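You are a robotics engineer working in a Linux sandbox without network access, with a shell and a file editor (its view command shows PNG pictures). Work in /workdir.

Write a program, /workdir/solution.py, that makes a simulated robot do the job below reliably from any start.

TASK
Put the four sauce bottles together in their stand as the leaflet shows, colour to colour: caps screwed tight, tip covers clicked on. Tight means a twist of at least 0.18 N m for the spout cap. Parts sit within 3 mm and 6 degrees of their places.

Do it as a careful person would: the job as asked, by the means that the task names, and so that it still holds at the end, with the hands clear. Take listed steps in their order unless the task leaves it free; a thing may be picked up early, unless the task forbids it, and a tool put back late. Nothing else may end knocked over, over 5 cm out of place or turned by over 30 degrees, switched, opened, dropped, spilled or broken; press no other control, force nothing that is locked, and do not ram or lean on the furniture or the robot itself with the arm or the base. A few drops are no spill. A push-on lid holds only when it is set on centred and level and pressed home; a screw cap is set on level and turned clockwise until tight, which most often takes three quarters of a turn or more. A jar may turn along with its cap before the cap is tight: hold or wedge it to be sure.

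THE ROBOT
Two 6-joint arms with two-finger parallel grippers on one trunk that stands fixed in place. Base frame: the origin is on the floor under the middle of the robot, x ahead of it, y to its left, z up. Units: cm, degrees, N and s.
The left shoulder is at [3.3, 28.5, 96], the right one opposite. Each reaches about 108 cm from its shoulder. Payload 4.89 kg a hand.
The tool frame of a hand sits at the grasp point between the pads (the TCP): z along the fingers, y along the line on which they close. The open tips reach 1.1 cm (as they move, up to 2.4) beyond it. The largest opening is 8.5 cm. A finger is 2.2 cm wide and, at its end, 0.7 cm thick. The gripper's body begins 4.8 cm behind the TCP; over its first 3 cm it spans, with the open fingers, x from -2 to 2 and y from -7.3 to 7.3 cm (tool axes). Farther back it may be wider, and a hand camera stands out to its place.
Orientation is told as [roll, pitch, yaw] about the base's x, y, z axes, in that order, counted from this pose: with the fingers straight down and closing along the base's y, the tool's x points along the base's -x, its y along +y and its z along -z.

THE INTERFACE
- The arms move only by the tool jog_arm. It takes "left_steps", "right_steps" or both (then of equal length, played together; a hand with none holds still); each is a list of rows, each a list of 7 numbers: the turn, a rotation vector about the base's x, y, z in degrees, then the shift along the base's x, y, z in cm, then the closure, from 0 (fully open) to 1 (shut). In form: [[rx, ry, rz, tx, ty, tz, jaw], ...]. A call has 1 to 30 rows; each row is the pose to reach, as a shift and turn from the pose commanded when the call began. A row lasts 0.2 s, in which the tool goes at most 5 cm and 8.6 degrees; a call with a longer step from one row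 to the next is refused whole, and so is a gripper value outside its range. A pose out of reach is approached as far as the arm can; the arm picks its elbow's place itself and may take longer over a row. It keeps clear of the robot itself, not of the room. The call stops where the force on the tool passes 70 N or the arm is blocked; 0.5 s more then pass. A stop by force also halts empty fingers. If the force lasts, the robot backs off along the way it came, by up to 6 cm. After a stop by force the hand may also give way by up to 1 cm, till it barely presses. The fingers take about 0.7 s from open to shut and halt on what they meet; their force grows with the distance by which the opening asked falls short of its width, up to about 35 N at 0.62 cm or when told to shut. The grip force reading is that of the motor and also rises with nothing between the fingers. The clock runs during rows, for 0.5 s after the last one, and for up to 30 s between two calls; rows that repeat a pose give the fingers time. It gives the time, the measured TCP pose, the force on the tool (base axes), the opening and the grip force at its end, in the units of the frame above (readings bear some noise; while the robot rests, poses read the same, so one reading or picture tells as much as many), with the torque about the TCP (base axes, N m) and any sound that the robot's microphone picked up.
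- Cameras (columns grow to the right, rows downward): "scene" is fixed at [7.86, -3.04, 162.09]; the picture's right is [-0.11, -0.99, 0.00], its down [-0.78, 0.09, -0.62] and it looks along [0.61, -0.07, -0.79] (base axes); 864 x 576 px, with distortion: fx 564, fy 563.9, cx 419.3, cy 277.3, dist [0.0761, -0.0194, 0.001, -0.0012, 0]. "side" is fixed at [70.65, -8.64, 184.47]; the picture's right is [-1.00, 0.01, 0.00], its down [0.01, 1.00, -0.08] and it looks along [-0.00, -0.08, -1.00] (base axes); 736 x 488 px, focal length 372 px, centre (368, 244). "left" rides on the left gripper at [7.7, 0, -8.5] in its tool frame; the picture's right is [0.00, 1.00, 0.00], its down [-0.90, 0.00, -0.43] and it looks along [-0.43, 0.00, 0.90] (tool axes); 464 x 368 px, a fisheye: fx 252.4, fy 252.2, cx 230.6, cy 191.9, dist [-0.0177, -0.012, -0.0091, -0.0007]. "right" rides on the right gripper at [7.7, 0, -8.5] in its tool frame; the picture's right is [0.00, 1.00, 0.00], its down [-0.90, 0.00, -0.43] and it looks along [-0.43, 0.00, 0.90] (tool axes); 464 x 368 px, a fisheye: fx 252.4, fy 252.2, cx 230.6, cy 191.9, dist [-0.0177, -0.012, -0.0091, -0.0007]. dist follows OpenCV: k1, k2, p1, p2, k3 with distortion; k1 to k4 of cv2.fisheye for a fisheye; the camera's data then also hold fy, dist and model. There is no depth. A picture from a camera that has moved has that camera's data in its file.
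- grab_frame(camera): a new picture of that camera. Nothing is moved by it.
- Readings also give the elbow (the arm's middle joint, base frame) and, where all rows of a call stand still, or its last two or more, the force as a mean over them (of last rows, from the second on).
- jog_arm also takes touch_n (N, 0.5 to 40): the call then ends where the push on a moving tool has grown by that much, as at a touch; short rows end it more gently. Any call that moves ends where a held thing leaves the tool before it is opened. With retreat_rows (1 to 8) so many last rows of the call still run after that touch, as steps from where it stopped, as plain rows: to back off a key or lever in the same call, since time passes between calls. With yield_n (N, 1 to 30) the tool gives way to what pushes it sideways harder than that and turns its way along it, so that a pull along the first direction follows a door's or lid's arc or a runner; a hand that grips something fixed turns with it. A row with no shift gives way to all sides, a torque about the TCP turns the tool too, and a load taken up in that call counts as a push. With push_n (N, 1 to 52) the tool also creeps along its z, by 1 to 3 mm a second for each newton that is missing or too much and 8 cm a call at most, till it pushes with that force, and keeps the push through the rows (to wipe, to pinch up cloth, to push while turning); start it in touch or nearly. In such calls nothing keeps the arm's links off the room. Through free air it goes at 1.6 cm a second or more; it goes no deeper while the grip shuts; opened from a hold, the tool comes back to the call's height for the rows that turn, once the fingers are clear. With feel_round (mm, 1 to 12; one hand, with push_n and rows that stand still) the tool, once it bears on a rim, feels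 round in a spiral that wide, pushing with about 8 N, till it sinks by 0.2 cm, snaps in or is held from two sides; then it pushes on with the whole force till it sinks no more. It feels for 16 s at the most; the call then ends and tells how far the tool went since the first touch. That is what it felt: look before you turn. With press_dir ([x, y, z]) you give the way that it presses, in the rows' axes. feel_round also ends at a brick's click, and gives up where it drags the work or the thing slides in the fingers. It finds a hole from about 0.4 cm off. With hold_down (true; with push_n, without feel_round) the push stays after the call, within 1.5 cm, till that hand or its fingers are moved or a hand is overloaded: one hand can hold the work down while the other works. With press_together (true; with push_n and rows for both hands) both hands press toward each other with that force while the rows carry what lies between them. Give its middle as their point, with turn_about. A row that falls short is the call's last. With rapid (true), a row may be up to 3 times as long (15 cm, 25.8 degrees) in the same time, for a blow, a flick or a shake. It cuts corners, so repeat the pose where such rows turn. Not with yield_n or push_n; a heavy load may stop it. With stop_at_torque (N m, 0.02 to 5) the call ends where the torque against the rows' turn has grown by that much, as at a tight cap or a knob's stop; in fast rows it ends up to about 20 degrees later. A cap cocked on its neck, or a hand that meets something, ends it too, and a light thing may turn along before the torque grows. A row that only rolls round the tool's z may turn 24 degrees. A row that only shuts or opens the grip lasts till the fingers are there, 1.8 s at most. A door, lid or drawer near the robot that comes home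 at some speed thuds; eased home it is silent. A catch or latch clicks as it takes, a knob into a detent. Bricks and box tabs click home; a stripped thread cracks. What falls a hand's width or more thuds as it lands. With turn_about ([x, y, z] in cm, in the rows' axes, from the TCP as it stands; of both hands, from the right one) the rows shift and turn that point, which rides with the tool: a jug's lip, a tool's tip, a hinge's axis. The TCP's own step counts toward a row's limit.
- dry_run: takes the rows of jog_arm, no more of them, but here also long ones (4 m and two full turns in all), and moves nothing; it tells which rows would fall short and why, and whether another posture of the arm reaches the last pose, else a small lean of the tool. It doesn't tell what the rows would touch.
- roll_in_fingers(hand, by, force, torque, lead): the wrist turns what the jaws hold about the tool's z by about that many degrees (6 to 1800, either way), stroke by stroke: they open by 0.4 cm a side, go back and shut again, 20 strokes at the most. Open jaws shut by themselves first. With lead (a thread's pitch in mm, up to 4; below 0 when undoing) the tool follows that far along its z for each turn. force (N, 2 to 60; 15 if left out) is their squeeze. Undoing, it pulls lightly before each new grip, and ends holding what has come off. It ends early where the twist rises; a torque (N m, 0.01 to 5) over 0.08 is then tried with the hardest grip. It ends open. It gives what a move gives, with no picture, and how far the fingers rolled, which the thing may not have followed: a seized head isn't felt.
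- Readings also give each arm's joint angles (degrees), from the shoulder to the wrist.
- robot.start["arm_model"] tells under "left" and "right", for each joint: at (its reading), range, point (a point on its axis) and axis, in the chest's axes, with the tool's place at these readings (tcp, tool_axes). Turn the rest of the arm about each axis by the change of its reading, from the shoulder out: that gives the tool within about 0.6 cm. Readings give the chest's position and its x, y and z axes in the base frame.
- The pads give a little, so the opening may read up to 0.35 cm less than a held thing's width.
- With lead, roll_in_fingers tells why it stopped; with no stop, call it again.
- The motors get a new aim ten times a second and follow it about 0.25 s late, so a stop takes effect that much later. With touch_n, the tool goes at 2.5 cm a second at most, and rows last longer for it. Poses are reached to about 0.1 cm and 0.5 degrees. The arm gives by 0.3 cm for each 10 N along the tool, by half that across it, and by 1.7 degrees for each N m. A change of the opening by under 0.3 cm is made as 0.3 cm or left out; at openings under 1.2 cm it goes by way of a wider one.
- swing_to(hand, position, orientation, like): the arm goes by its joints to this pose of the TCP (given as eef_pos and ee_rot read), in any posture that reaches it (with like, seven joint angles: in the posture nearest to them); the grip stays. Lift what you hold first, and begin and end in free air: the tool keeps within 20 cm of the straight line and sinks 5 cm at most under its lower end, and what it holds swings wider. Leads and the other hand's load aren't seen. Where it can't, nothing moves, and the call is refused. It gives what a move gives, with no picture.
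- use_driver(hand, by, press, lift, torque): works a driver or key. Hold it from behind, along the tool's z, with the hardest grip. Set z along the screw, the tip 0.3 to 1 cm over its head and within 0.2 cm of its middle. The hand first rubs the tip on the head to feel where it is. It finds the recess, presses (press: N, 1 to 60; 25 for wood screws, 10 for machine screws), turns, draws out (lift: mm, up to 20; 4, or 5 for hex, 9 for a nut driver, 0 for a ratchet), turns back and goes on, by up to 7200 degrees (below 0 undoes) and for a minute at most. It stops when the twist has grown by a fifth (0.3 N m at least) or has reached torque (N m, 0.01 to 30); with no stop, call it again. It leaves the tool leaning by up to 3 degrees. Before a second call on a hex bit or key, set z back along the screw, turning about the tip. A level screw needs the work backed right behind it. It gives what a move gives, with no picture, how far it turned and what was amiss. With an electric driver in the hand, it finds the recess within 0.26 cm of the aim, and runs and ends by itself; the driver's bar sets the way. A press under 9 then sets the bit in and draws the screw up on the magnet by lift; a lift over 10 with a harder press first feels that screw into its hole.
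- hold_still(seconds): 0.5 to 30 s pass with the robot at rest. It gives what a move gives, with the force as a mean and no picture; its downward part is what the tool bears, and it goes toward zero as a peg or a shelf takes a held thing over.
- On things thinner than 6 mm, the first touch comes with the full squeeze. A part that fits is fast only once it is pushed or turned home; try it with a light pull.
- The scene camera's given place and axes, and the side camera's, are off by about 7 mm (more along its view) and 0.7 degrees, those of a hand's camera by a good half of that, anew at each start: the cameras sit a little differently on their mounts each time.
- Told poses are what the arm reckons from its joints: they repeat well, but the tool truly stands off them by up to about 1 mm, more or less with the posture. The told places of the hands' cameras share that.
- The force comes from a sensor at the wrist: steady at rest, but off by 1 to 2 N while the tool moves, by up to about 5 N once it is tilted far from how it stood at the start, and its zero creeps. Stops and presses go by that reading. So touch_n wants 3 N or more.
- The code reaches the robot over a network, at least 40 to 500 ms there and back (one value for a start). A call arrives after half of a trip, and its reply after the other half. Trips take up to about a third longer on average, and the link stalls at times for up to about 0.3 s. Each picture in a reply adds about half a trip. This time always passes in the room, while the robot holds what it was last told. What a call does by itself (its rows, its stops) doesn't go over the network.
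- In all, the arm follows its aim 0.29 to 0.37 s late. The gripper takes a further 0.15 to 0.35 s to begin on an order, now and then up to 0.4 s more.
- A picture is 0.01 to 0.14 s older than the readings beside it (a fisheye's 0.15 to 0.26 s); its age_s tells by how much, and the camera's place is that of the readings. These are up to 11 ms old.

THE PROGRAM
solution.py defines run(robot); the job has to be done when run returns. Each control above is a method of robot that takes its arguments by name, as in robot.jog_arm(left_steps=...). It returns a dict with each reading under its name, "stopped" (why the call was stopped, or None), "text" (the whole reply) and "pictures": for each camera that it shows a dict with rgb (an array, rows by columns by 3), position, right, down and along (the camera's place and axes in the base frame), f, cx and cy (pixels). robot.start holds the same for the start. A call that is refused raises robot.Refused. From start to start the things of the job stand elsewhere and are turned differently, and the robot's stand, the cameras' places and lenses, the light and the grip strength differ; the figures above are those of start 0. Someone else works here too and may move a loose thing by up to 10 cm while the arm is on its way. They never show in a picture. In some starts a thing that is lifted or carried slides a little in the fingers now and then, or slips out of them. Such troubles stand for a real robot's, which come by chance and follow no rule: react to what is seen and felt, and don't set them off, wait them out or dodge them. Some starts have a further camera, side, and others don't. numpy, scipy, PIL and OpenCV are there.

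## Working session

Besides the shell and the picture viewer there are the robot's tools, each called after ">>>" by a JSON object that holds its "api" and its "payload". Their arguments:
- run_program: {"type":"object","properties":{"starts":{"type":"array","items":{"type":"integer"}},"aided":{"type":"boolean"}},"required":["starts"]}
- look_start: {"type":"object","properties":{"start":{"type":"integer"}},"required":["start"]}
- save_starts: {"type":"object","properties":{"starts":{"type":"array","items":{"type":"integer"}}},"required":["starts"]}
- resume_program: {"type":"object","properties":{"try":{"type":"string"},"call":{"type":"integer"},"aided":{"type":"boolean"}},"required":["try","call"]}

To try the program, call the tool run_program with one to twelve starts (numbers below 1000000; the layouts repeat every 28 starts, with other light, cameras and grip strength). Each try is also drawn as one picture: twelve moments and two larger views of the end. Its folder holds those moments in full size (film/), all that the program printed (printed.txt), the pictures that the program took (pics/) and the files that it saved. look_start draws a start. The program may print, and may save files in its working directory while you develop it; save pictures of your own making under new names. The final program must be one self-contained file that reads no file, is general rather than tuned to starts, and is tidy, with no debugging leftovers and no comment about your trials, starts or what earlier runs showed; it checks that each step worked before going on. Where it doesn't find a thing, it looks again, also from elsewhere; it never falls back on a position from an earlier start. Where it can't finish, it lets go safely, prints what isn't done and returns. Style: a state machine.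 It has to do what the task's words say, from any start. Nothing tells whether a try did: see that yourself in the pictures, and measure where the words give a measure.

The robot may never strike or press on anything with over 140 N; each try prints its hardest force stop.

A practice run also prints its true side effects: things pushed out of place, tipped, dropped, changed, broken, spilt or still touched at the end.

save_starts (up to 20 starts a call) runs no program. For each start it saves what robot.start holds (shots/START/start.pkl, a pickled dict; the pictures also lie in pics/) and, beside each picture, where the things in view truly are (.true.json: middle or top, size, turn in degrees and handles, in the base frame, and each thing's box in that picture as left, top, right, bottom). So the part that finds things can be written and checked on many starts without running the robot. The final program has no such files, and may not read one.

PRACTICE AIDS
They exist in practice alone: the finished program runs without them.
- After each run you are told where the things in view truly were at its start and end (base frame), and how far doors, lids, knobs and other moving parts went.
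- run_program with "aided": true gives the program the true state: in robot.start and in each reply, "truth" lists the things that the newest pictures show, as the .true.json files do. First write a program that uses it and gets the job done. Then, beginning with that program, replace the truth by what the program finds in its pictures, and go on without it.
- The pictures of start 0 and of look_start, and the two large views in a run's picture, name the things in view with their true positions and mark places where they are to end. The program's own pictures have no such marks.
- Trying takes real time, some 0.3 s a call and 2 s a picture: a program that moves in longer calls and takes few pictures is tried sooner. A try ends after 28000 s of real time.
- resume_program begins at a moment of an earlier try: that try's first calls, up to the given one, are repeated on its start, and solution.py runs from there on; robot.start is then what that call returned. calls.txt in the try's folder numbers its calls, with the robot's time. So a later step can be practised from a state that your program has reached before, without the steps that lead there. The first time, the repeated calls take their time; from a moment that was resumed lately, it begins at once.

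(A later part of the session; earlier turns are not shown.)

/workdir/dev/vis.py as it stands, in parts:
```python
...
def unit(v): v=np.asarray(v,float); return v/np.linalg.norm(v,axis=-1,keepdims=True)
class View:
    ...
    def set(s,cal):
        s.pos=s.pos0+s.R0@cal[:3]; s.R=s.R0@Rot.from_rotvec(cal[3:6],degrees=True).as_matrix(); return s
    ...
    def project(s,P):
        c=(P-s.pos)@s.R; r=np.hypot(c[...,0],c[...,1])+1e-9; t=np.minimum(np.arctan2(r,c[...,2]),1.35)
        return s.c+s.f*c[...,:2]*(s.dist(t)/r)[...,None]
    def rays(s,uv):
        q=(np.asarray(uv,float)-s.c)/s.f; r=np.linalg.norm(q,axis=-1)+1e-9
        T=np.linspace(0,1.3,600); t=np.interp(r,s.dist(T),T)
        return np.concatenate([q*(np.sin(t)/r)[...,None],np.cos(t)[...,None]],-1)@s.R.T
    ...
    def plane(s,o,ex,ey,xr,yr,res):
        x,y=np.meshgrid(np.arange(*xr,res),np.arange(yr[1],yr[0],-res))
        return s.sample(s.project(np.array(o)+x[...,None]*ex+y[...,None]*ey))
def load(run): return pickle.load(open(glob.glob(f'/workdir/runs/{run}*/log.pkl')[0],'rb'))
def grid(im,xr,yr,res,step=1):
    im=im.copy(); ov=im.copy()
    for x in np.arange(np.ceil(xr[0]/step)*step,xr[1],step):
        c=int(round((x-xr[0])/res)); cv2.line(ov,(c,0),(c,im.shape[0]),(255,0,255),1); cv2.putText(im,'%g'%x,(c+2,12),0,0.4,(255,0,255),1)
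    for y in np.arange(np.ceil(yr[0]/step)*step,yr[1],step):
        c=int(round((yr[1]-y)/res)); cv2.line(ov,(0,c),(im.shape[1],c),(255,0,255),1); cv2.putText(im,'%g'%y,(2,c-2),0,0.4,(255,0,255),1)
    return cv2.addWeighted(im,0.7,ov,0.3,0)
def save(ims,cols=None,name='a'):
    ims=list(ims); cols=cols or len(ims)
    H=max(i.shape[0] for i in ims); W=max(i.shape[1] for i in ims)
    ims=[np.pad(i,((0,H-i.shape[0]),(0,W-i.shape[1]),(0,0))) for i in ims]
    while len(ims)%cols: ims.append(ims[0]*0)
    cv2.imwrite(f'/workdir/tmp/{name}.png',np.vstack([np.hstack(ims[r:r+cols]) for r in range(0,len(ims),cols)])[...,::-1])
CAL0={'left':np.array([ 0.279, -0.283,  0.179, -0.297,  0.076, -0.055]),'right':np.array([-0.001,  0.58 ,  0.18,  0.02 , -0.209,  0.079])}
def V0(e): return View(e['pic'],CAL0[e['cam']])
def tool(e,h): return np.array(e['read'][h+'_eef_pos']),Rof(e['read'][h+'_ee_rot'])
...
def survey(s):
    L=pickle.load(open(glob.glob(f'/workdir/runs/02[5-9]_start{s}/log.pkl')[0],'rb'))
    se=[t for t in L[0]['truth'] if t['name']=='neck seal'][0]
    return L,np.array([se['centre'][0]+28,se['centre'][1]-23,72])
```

View /workdir/tmp/a.png

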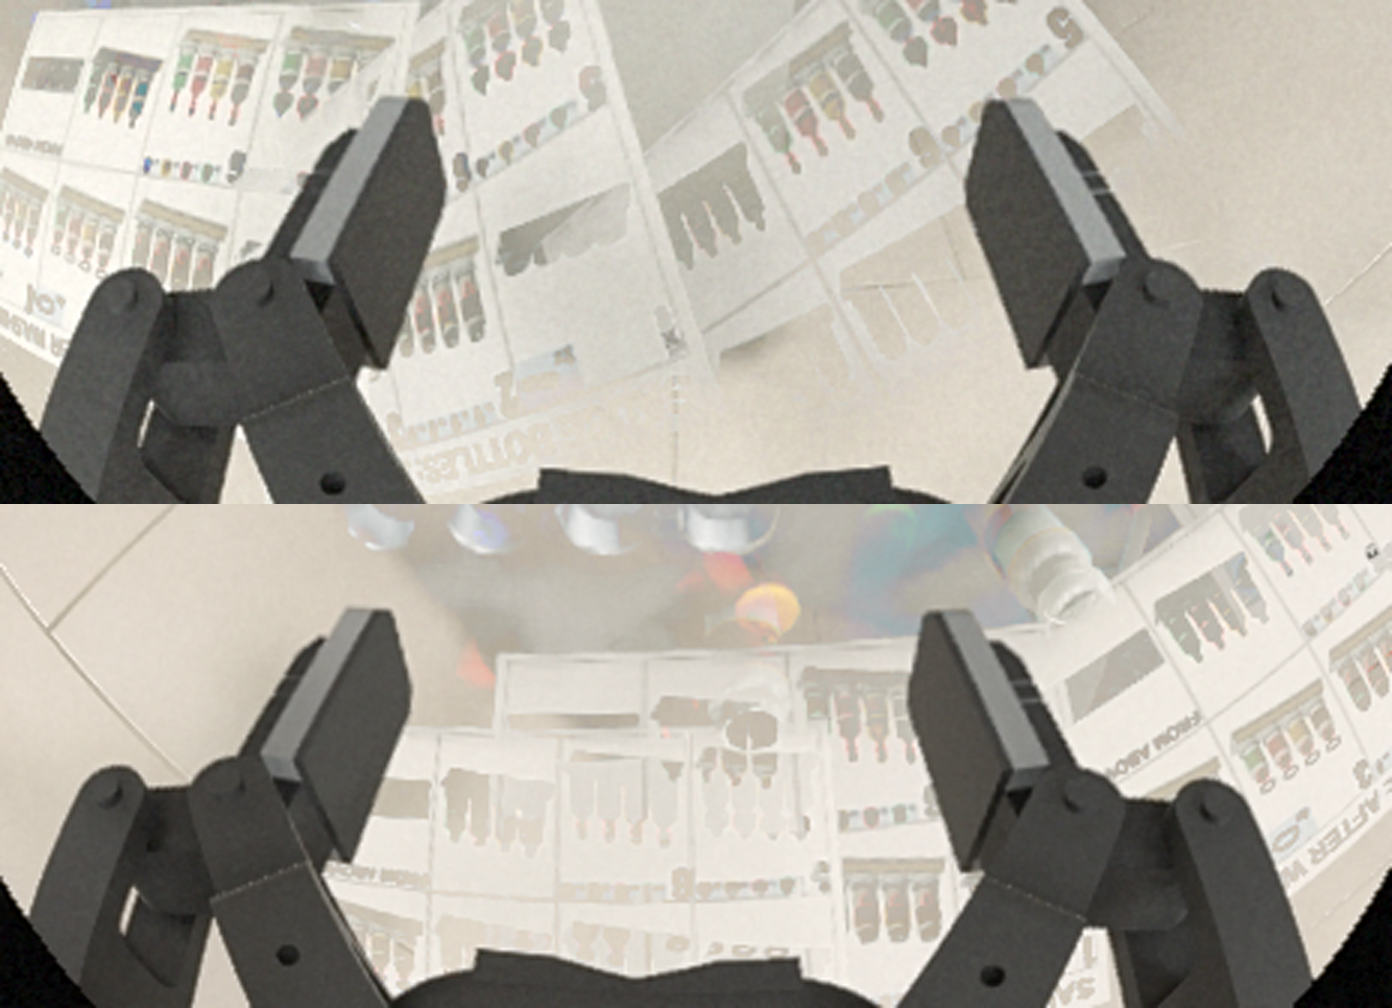

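```bash
cd /workdir; python - <<'E'
import sys; sys.path.insert(0,'dev')
from vis import *
for r in ('004','007','008','009','010','011','012','013'):
    try: print(r,[(i,e['tag']) for i,e in enumerate(load(r))])
    except Exception as e: print(r,e)
A=load('004');B=load('007');C=load('008')
save([e['pic']['rgb'] for e in B[:4]+C[:4]],4)
E
```

```text
004 [(0, 'seals'), (1, 'seal close'), (2, 'bottle'), (3, 'stand'), (4, 'stand'), (5, 'valve'), (6, 'cover'), (7, 'cover')]
007 [(0, 'held'), (1, 'bottle'), (2, 'bottle'), (3, 'set'), (4, 'held'), (5, 'set'), (6, 'held')]
008 [(0, 'open'), (1, '4.9'), (2, '4.55'), (3, '4.25'), (4, '3.9'), (5, '3.4'), (6, '2.5'), (7, '0')]
009 [(0, 'above 4.25'), (1, 'down'), (2, 'after'), (3, 'above 4.45'), (4, 'down'), (5, 'after'), (6, 'above 4.35'), (7, 'down'), (8, 'after'), (9, 'above 4.1'), (10, 'down'), (11, 'after')]
010 [(0, 'lift 4.25'), (1, 'lift 3.7'), (2, 'lift 3.1'), (3, 'wall open'), (4, 'wall shut'), (5, 'wall lift')]
011 [(0, 'above'), (1, 'open'), (2, 'after'), (3, 'above'), (4, 'open'), (5, 'after'), (6, 'above'), (7, 'open'), (8, 'after'), (9, 'above'), (10, 'open'), (11, 'after')]
012 [(0, 'pushed'), (1, 'after'), (2, 'pushed'), (3, 'after'), (4, 'pushed'), (5, 'after'), (6, 'pushed'), (7, 'after')]
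013 [(0, 'above'), (1, 'down'), (2, 'after'), (3, 'above'), (4, 'down'), (5, 'after'), (6, 'above'), (7, 'down'), (8, 'after')]
```

View /workdir/tmp/a.png

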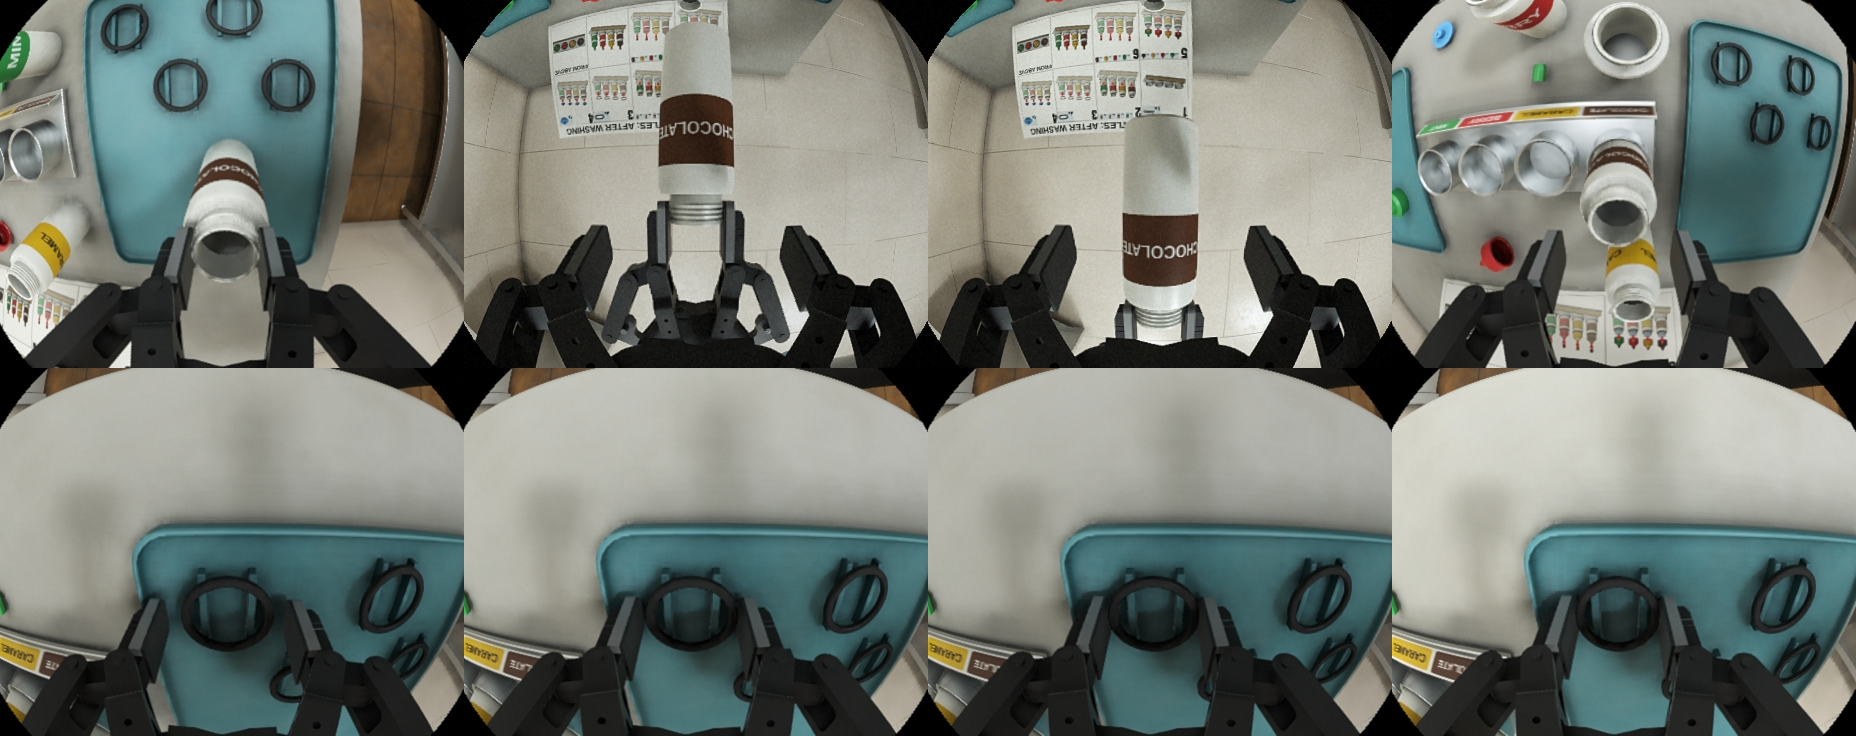

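```bash
cd /workdir; cat > dev/learnhand.py <<'E'
import sys; sys.path.insert(0,'/workdir/dev')
from vis import *
from scipy.ndimage import map_coordinates, gaussian_filter
CT=Rot.from_matrix(np.array([[0,1,0],[-0.902,0,-0.4316],[-0.4316,0,0.902]]).T).as_matrix()
data=[]
for s in range(28,38):
    L,O=survey(s)
    for h in('left','right'):
        E=[e for e in L if e['cam']==h]; data.append((f'{s}{h}',np.max([e['pic']['rgb'].mean(-1) for e in E],0),E[0]['pic']))
for e in L[1:]:
    p,R=tool(e,e['cam']); v=View(e['pic']); print(e['cam'],(R.T@(v.pos-p)).round(2),Rot.from_matrix(CT.T@R.T@v.R).as_rotvec(degrees=True).round(2))
pic=dict(data[0][2]); pic.update(position=[7.7,0,-8.5],right=CT[:,0],down=CT[:,1],along=CT[:,2])
v=View(pic)
def pts(S):
    P=[];T=[];I=[]
    for i,(a,b) in enumerate(S):
        n=N[i]
        for m in(1,-1):
            for t in (np.arange(n)+0.5)/n: P.append((a+(b-a)*t)*[1,m,1]); T.append((b-a)*[1,m,1]*m); I.append(i)
    return np.array(P),np.array(T),np.array(I)
def proj(P,T,cal):
    v.set(cal); uv=v.project(P); t=unit(v.project(P+1e-3*T)-uv); return uv,np.stack([t[:,1],-t[:,0]],1)
def samp(img,uv): return map_coordinates(img,[uv[...,1],uv[...,0]],order=1,mode='nearest')
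def find(img,uv,n,reach):
    k=np.arange(-reach,reach+.01,0.25); pr=samp(img,uv[:,None]+k[:,None]*n[:,None]); g=pr[:,6:]-pr[:,:-6]; k=k[3:-3]
    w=np.maximum(g-0.5*g.max(1,keepdims=True),0)*(abs(k-k[g.argmax(1)][:,None])<2)
    return uv+n*((w*k).sum(1)/(w.sum(1)+1e-9))[:,None],(g.max(1)>12)&(uv[:,1]<364)
def fit(img,S):
    P,T,I=pts(S); best=None
    G=[(x,y,z) for x in np.arange(-1.2,1.21,.1) for y in np.arange(-1.2,1.21,.1) for z in(-.6,-.3,0,.3,.6)]
    uv,n=proj(P,T,np.zeros(6)); sc=[]
    for g in G:
        uv=v.set(np.r_[g,0,0,0]).project(P); sc.append((samp(img,uv+3*n)-samp(img,uv-3*n)).mean())
    cal=np.r_[G[np.argmax(sc)],0,0,0]
    for reach in(6,4,3):
        uv,n=proj(P,T,cal); q,ok=find(img,uv,n,reach)
        f=lambda c: np.r_[((v.set(c).project(P)-q)*n).sum(1)[ok],c[3:]*0.5]
        cal=least_squares(f,cal,loss='soft_l1',f_scale=0.4).x
    return cal,q,n,ok,f(cal)[:-3]
S=np.array([[[1.1,4.33,1.1],[1.1,4.9,1.1]],[[-1.0,4.265,1.1],[1.0,4.265,1.1]],[[-1.1,4.265,-2.5],[-1.1,4.265,0.9]]]); N=[3,5,7]
cal,*r=fit(data[0][1],S); print(cal.round(2),r[-1].std()); v.set(cal)
def back(px,x): d=v.rays(np.array(px)/3+[-1/3,200-1/3]); return v.pos+d*(x-v.pos[0])/d[0]
S=np.array(list(S)+[[back(a,x),back(b,x)] for a,b,x in(((1105,183),(1138,248),1.1),((1210,291),(1240,293),1.0),((1320,315),(1358,400),1.3),((735,493),(875,468),1.5),((888,470),(890,483),1.5))]); N+=[4,3,6,6,2]
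S0=S.copy()
for it in range(3):
    F=[fit(d[1],S) for d in data]; print(np.round([f[-1].std() for f in F],2))
    sig=np.full(S.shape,0.4); sig[:3]=0.015
    def res(x):
        S=S0+x[:S0.size].reshape(S0.shape); C=x[S0.size:].reshape(-1,6); P=pts(S)[0]
        return np.concatenate([((v.set(c).project(P)-f[1])*f[2]).sum(1)[f[3]] for c,f in zip(C,F)]+[0.3*x[:S0.size]/sig.ravel(),(0.3*C/[.4,.4,.4,.3,.3,.3]).ravel()])
    x=least_squares(res,np.r_[(S-S0).ravel(),np.ravel([f[0] for f in F])],loss='soft_l1',f_scale=0.4,max_nfev=15).x
    S=S0+x[:S0.size].reshape(S0.shape); C=x[S0.size:].reshape(-1,6)
print(S.round(2).tolist()); print(C.mean(0).round(2),C.std(0).round(2))
for d,c in zip(data,C): print(d[0],c.round(2))
for e in load('026')[:1]: print('start0 left',fit(e['pic']['rgb'].mean(-1),S)[0].round(2),CAL0['left'])
for h in('left','right'): print('start0',h,fit(pickle.load(open('/workdir/shots/0/start.pkl','rb'))['pictures'][h]['rgb'].mean(-1),S)[0].round(2),CAL0[h])
E
time python dev/learnhand.py
```

```text
left [ 7.71 -0.03 -8.45] [0.08 0.06 0.02]
left [ 7.71 -0.   -8.45] [0.08 0.04 0.02]
left [ 7.68  0.01 -8.47] [ 0.13  0.01 -0.05]
right [ 7.77  0.06 -8.45] [ 0.14  0.03 -0.02]
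right [ 7.79  0.06 -8.44] [ 0.12  0.03 -0.04]
right [ 7.77  0.08 -8.44] [0.1  0.01 0.03]
right [ 7.78  0.06 -8.4 ] [ 0.09 -0.   -0.01]
[-0.19  0.73  0.53  4.02 -0.18 -0.21] 0.7523228291716273
[0.73 0.75 0.69 0.68 0.73 0.72 0.62 0.74 0.64 0.72 0.77 0.71 0.68 0.67
 0.58 0.74 0.72 0.66 0.8  0.7 ]
[0.48 0.41 0.4  0.33 0.38 0.37 0.36 0.39 0.39 0.47 0.52 0.34 0.38 0.35
 0.4  0.45 0.52 0.35 0.4  0.35]
[0.55 0.52 0.51 0.49 0.57 0.58 0.59 0.51 0.54 0.58 0.66 0.99 0.66 0.58
 0.51 0.57 1.06 0.5  0.51 0.5 ]
[[[1.06, 4.33, 1.08], [1.09, 4.9, 1.09]], [[-1.0, 4.25, 1.11], [1.0, 4.2, 1.12]], [[-1.09, 4.3, -2.5], [-1.06, 4.31, 0.9]], [[0.88, 5.5, -1.22], [0.66, 5.74, -2.65]], [[1.1, 6.7, -3.52], [0.79, 6.35, -2.95]], [[1.17, 7.36, -4.7], [1.03, 7.29, -6.21]], [[1.13, -0.17, -4.96], [1.35, 0.9, -4.95]], [[1.85, 1.29, -5.26], [1.61, 1.33, -5.41]]]
[ 0.02 -0.02 -0.04  0.69  0.13 -0.01] [0.24 0.23 0.52 0.33 0.24 0.19]
28left [-0.22  0.12  0.75  0.65 -0.04 -0.24]
28right [ 0.48 -0.    0.19  1.01  0.61  0.03]
29left [ 0.25 -0.1   0.1   0.7   0.01 -0.31]
29right [-0.04 -0.31 -0.61  0.63 -0.14 -0.1 ]
30left [ 0.23 -0.3  -0.29  0.76  0.19 -0.18]
30right [ 0.   -0.32 -0.42  0.66  0.3   0.13]
31left [-0.47  0.14 -0.82  0.86  0.55  0.06]
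31right [ 0.27 -0.28 -0.18  0.5   0.14 -0.07]
32left [ 0.01  0.14 -0.13  0.56  0.23  0.04]
32right [-0.24  0.08  0.01  0.52  0.02 -0.13]
33left [-0.04  0.15  0.71  0.8  -0.07  0.07]
33right [ 0.23 -0.08  0.8   1.46 -0.18  0.31]
34left [ 0.33 -0.03 -0.46  0.68  0.09 -0.03]
34right [-0.35  0.14 -0.58  0.26  0.57 -0.41]
35left [-0.09 -0.21 -0.73  0.11 -0.19  0.06]
35right [0.15 0.34 0.72 0.49 0.16 0.01]
36left [-0.16  0.58  0.62  1.52  0.01  0.32]
36right [ 0.06 -0.17 -0.3   0.44 -0.19 -0.17]
37left [ 0.23 -0.21  0.15  0.55  0.27  0.3 ]
37right [-0.14 -0.07 -0.43  0.74  0.18  0.12]
start0 left [ 0.25 -0.23  0.25  1.04  0.12  0.07] [ 0.279 -0.283  0.179 -0.297  0.076 -0.055]
start0 left [ 0.26 -0.26  0.27  0.78  0.08  0.1 ] [ 0.279 -0.283  0.179 -0.297  0.076 -0.055]
start0 right [-0.17  0.5   0.19  1.17  0.39 -0.25] [-0.001  0.58   0.18   0.02  -0.209  0.079]
real	0m21.209s
user	0m23.209s
sys	0m0.242s
```

```bash
cd /workdir; python - <<'E'
import re
s=open('dev/learnhand.py').read()
s=s.replace("""for e in L[1:]:
    p,R=tool(e,e['cam']); v=View(e['pic']); print(e['cam'],(R.T@(v.pos-p)).round(2),Rot.from_matrix(CT.T@R.T@v.R).as_rotvec(degrees=True).round(2))
""","")
s=s.replace("S=np.array([[[1.1,4.33,1.1],[1.1,4.9,1.1]],[[-1.0,4.265,1.1],[1.0,4.265,1.1]],[[-1.1,4.265,-2.5],[-1.1,4.265,0.9]]])","S=np.array([[[1.1,4.33,1.0],[1.1,4.9,1.0]],[[-1.0,4.265,1.0],[1.0,4.265,1.0]],[[-1.1,4.265,-2.5],[-1.1,4.265,0.8]]])")
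s=s.replace("cal,*r=fit(data[0][1],S); print(cal.round(2),r[-1].std()); v.set(cal)","v.set(np.array([-0.22,0.0,0.7,0,0,-0.2]))")
s=s.replace("sig[:3]=0.015","sig[:3]=0.1; sig[:3,:,1]=0.03")
s=s.replace("for d,c in zip(data,C): print(d[0],c.round(2))","""out=[]
for k in(0,1,11):
    im=cv2.resize(cv2.cvtColor(data[k][1][200:].astype('u1'),8),None,fx=3,fy=3,interpolation=cv2.INTER_CUBIC); uv,n=proj(*pts(S)[:2],C[k])
    for a,b,q in zip(uv,n,F[k][1]):
        f=lambda x: tuple(((x-[0,200])*3+1).round().astype(int)); cv2.line(im,f(a),f(a+4*b),(255,0,0)); cv2.circle(im,f(q),1,(0,255,0),-1)
    out.append(im)
save(out[:2],1)""")
open('dev/learnhand.py','w').write(s)
E
python dev/learnhand.py
```

```text
[0.78 0.79 0.76 0.75 0.8  0.76 0.68 0.8  0.75 0.78 0.82 0.84 0.72 0.73
 0.73 0.79 0.82 0.75 0.85 0.77]
[0.42 0.4  0.37 0.33 0.36 0.33 0.34 0.35 0.36 0.37 0.5  0.17 0.35 0.31
 0.36 0.35 0.38 0.35 0.36 0.34]
[0.51 0.45 0.48 0.41 0.44 0.44 0.4  0.44 0.52 0.46 0.6  0.14 0.44 0.4
 0.43 0.49 0.53 0.42 0.49 0.43]
[[[1.07, 4.33, 0.87], [1.08, 4.9, 0.9]], [[-1.0, 4.26, 1.12], [1.0, 4.25, 1.11]], [[-1.05, 4.26, -2.5], [-1.06, 4.27, 0.81]], [[0.83, 5.51, -1.04], [0.83, 5.51, -2.34]], [[0.83, 6.12, -3.19], [0.92, 6.55, -3.44]], [[1.26, 7.28, -4.49], [1.25, 7.1, -5.93]], [[1.08, -0.08, -4.99], [1.36, 1.2, -5.02]], [[1.19, 1.5, -5.03], [1.15, 1.51, -5.13]]]
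[ 0.04 -0.05 -0.04  0.01  0.04 -0.03] [0.22 0.2  0.54 0.19 0.25 0.18]
start0 left [ 0.23 -0.25  0.25  0.38  0.14  0.05] [ 0.279 -0.283  0.179 -0.297  0.076 -0.055]
start0 left [ 0.23 -0.27  0.26  0.17  0.19  0.05] [ 0.279 -0.283  0.179 -0.297  0.076 -0.055]
start0 right [-0.1   0.48  0.15  0.52  0.11 -0.15] [-0.001  0.58   0.18   0.02  -0.209  0.079]
```

View /workdir/tmp/a.png

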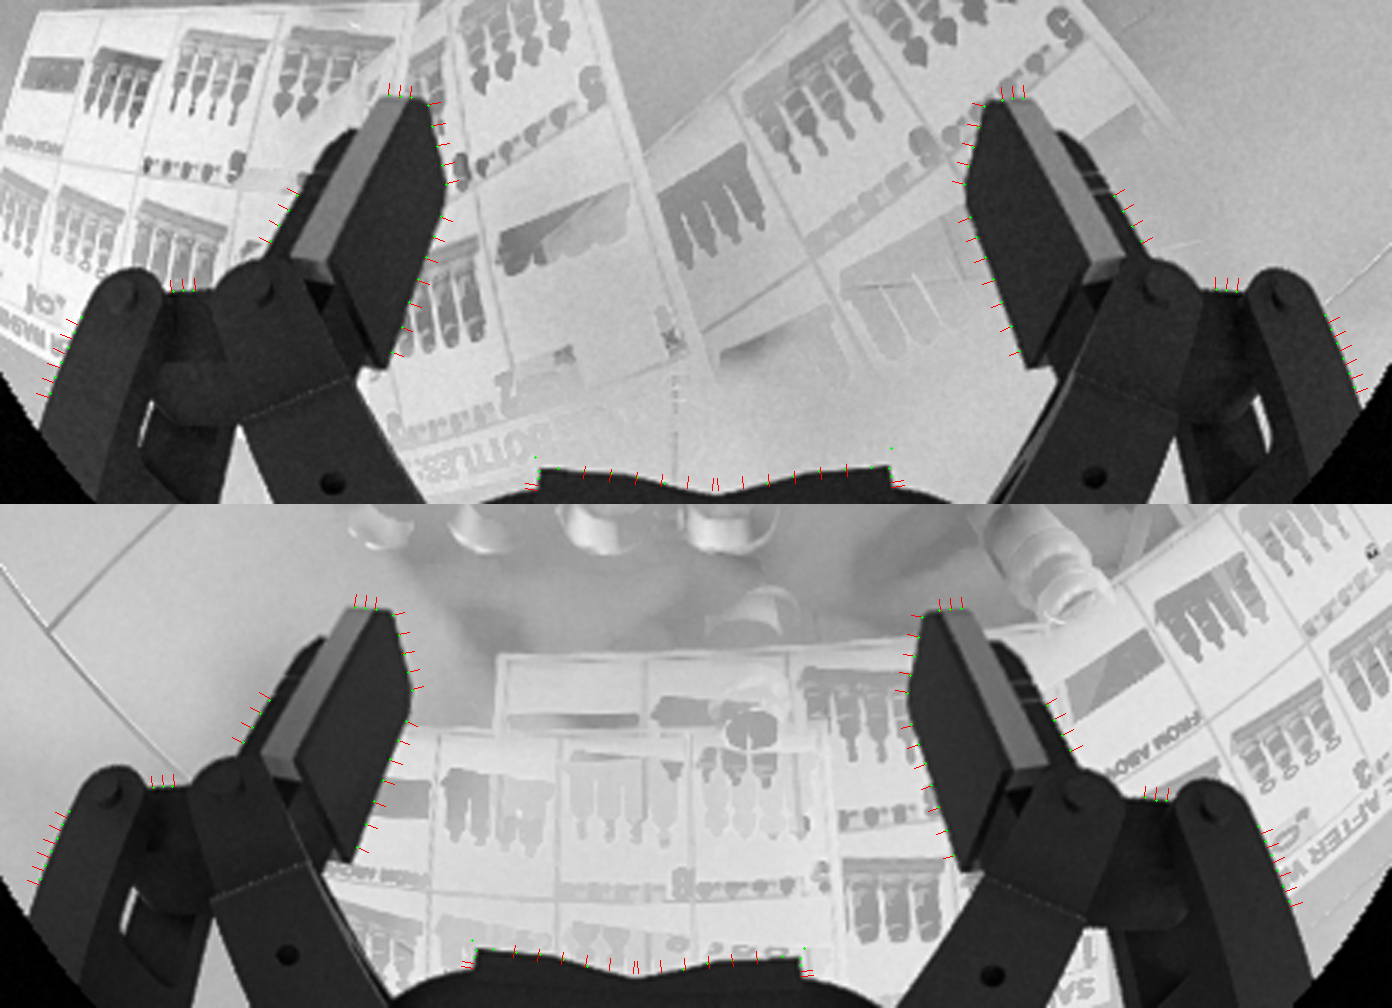

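```bash
cd /workdir; python - <<'E'
s=open('dev/learnhand.py').read()
s=s.replace("((735,493),(875,468),1.5),((888,470),(890,483),1.5))]); N+=[4,3,6,6,2]","((805,476),(870,468),1.5),((888,472),(890,483),1.5))]); N+=[4,3,6,4,2]")
s=s.replace("sig[:3,:,1]=0.03","sig[:3,:,1]=0.03; sig[6,:,1]=0.03")
open('dev/learnhand.py','w').write(s)
E
python dev/learnhand.py
```

```text
[0.76 0.79 0.74 0.76 0.79 0.77 0.69 0.8  0.73 0.8  0.81 0.84 0.72 0.72
 0.72 0.78 0.77 0.74 0.83 0.77]
[0.39 0.29 0.28 0.2  0.25 0.31 0.22 0.23 0.26 0.27 0.45 0.16 0.25 0.19
 0.26 0.24 0.37 0.24 0.33 0.26]
[0.25 0.3  0.24 0.22 0.23 0.23 0.35 0.28 0.32 0.33 0.43 0.13 0.3  0.33
 0.3  0.35 0.38 0.25 0.23 0.31]
[[[1.05, 4.33, 0.9], [1.07, 4.9, 0.93]], [[-1.0, 4.26, 1.11], [1.0, 4.25, 1.1]], [[-1.05, 4.26, -2.5], [-1.05, 4.26, 0.8]], [[0.8, 5.52, -0.88], [0.9, 5.5, -2.57]], [[0.84, 6.09, -3.18], [0.91, 6.52, -3.42]], [[1.28, 7.28, -4.4], [1.26, 7.1, -5.93]], [[1.24, 0.71, -4.91], [1.25, 1.26, -4.92]], [[1.18, 1.55, -5.1], [1.12, 1.56, -5.28]]]
[ 0.04 -0.06 -0.04 -0.    0.03 -0.03] [0.23 0.2  0.54 0.19 0.24 0.18]
start0 left [ 0.27 -0.29  0.28  0.18  0.01  0.1 ] [ 0.279 -0.283  0.179 -0.297  0.076 -0.055]
start0 left [ 0.4  -0.31  0.3  -0.05 -0.51  0.35] [ 0.279 -0.283  0.179 -0.297  0.076 -0.055]
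start0 right [-0.08  0.43  0.18  0.3  -0.01 -0.17] [-0.001  0.58   0.18   0.02  -0.209  0.079]
```

```bash
cd /workdir; cat > tmp/col.py <<'E'
import sys; sys.path.insert(0,'/workdir/dev')
from vis import *
import collections
R=collections.defaultdict(list)
out=[]
for s in range(28,38):
    L,O=survey(s)
    for h in('left','right'):
        E=[e for e in L if e['cam']==h]
        px=np.concatenate([e['pic']['rgb'][20:230:3,60:400:3].reshape(-1,3) for e in E]).astype(float)
        sat=1-px.min(1)/(px.max(1)+1); g=px[(sat<0.2)&(px.max(1)>100)&(px.max(1)<240)]; w=np.median(g/g.mean(1,keepdims=True),0)
        print(s,h,w.round(3),[int(np.median(e['pic']['rgb'][60:200,100:360,1])) for e in E],end=' | ' if h=='left' else '\n')
        for e in E:
            im=cv2.GaussianBlur(e['pic']['rgb'].astype('f4'),(0,0),0.7)/w.astype('f4'); hsv=cv2.cvtColor(im,cv2.COLOR_RGB2HSV)
            m=(hsv[...,1]>0.3)&(hsv[...,2]>30); m=cv2.erode(m.astype('u1'),np.ones((3,3)))>0
            out.append(hsv[m])
X=np.concatenate(out); hh=(X[:,0]+30)%360-30
ims=[]
for k,rng in((1,(0.3,1)),(2,(0,260))):
    H=np.histogram2d(X[:,k],hh,bins=(100,270),range=(rng,(-30,240)))[0]
    im=cv2.applyColorMap((255*np.log1p(H)/np.log1p(H.max())).astype('u1')[::-1],cv2.COLORMAP_JET)[...,::-1]
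    im=cv2.resize(im,None,fx=4,fy=3,interpolation=0).copy()
    for x in range(-20,240,20): cv2.putText(im,str(x),((x+30)*4-8,12),0,0.4,(255,255,255)); cv2.line(im,((x+30)*4,14),((x+30)*4,24),(255,255,255))
    for y in np.linspace(*rng,8): cv2.putText(im,'%.2f'%y,(0,int(300-300*(y-rng[0])/(rng[1]-rng[0]))+4),0,0.4,(255,255,255))
    ims.append(im)
save(ims,1)
E
python tmp/col.py
```

```text
28 left [1.037 1.025 0.936] [150, 133, 121] | 28 right [1.046 1.018 0.935] [146, 133, 145, 123]
29 left [1.056 1.007 0.937] [143, 131, 144] | 29 right [1.004 1.016 0.977] [83, 162, 156, 151]
30 left [1.02  1.022 0.958] [141, 124, 128] | 30 right [1.036 1.009 0.952] [74, 154, 145, 149]
31 left [1.052 1.016 0.932] [189, 161, 194] | 31 right [1.031 1.021 0.948] [196, 183, 163, 183]
32 left [1.015 1.007 0.977] [158, 149, 149] | 32 right [1.017 1.009 0.973] [171, 174, 150, 146]
33 left [1.038 1.032 0.93 ] [61, 125, 138] | 33 right [1.029 1.03  0.941] [151, 169, 157, 161]
34 left [1.046 1.016 0.938] [55, 120, 118] | 34 right [1.014 1.025 0.961] [194, 193, 177, 187]
35 left [1.03  1.033 0.938] [140, 154, 151] | 35 right [1.029 1.028 0.941] [177, 174, 172, 157]
36 left [1.051 1.021 0.929] [165, 174, 183] | 36 right [1.034 1.03  0.934] [161, 155, 169, 167]
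37 left [1.059 1.008 0.933] [159, 160, 191] | 37 right [1.059 1.015 0.924] [134, 170, 161, 156]
```

View /workdir/tmp/a.png

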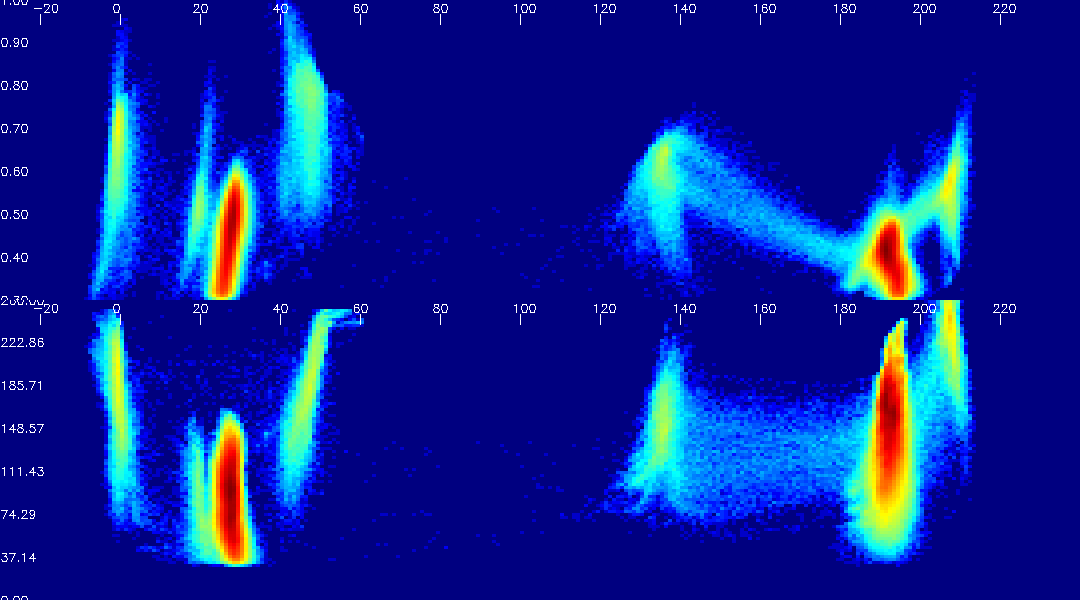

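```bash
cd /workdir; cat > tmp/strip.py <<'E'
import sys; sys.path.insert(0,'/workdir/dev')
from vis import *
O=np.array([66,-7,72.])
E=[load('022')[0],load('023')[4],load('004')[3],load('004')[4],load('007')[3]]
out=[]
def corners(e,lo,hi,c):
    v=V0(e); hsv=cv2.cvtColor(v.rgb.astype('f4')/np.float32([1.04,1.02,.935]),cv2.COLOR_RGB2HSV); h=(hsv[...,0]+30)%360-30
    m=((h>lo)&(h<hi)&(hsv[...,1]>0.3)).astype('u1'); n,lab,st,ce=cv2.connectedComponentsWithStats(m)
    uv=v.project(c); k=1+np.argmin(np.linalg.norm(ce[1:]-uv,axis=1)+1e3*(st[1:,4]<60))
    cs=cv2.findContours((lab==k).astype('u1'),cv2.RETR_EXTERNAL,cv2.CHAIN_APPROX_NONE)[0][0][:,0]
    return v,v.rays(cs.astype(float))
for lo,hi,u in((36,65,-3.55),(-15,10,3.55)):
    D=[corners(e,lo,hi,O+u*U-4.3*V+2*Z) for e in E]
    def ext(x):
        n=-V*np.cos(x[1])+Z*np.sin(x[1]); up=V*np.sin(x[1])+Z*np.cos(x[1]); o=O+x[0]*V+2*Z; R=[]
        for v,d in D:
            P=v.pos+d*(((o-v.pos)@n)/(d@n))[:,None]-o; R.append([*np.percentile(P@U,[2,98]),*np.percentile(P@up,[12,88])])
        return np.array(R)
    r=least_squares(lambda x:(ext(x)-ext(x).mean(0)).ravel(),[-4.3,0.4],loss='soft_l1',f_scale=0.05,diff_step=1e-3); print(r.x[0],np.degrees(r.x[1])); print(ext(r.x).round(2))
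x=r.x; up=V*np.sin(x[1])+Z*np.cos(x[1])
for e in E[:4]: out.append(grid(V0(e).plane(O+x[0]*V+2*Z,U,up,(-15,15),(-2.5,2.5),0.035),(-15,15),(-2.5,2.5),0.035,1))
for e in E[2:4]: out.append(grid(V0(e).plane(O+4.8*Z,U,V,(-15,15),(-3.5,5),0.035),(-15,15),(-3.5,5),0.035,1))
H=[np.vstack(out[:4]),np.vstack(out[4:])]; save(H,2)
E
python tmp/strip.py
```

```text
-4.772300215521952 234.41500209607855
[[-6.89 -0.33 -1.61  0.54]
 [-6.47 -0.75 -9.1  -5.48]
 [-6.8  -0.27 -1.22 -0.23]
 [-6.78  0.03 -1.41 -0.35]
 [-6.89 -0.38 -1.2  -0.26]]
-4.373792307231116 30.920689359298827
[[ 0.07  6.61 -0.72  1.19]
 [ 1.42  6.6   0.35  1.29]
 [ 0.26  6.77 -0.34  1.06]
 [ 0.32  6.78 -0.19  1.25]
 [ 0.2   6.66 -0.28  1.05]]
```

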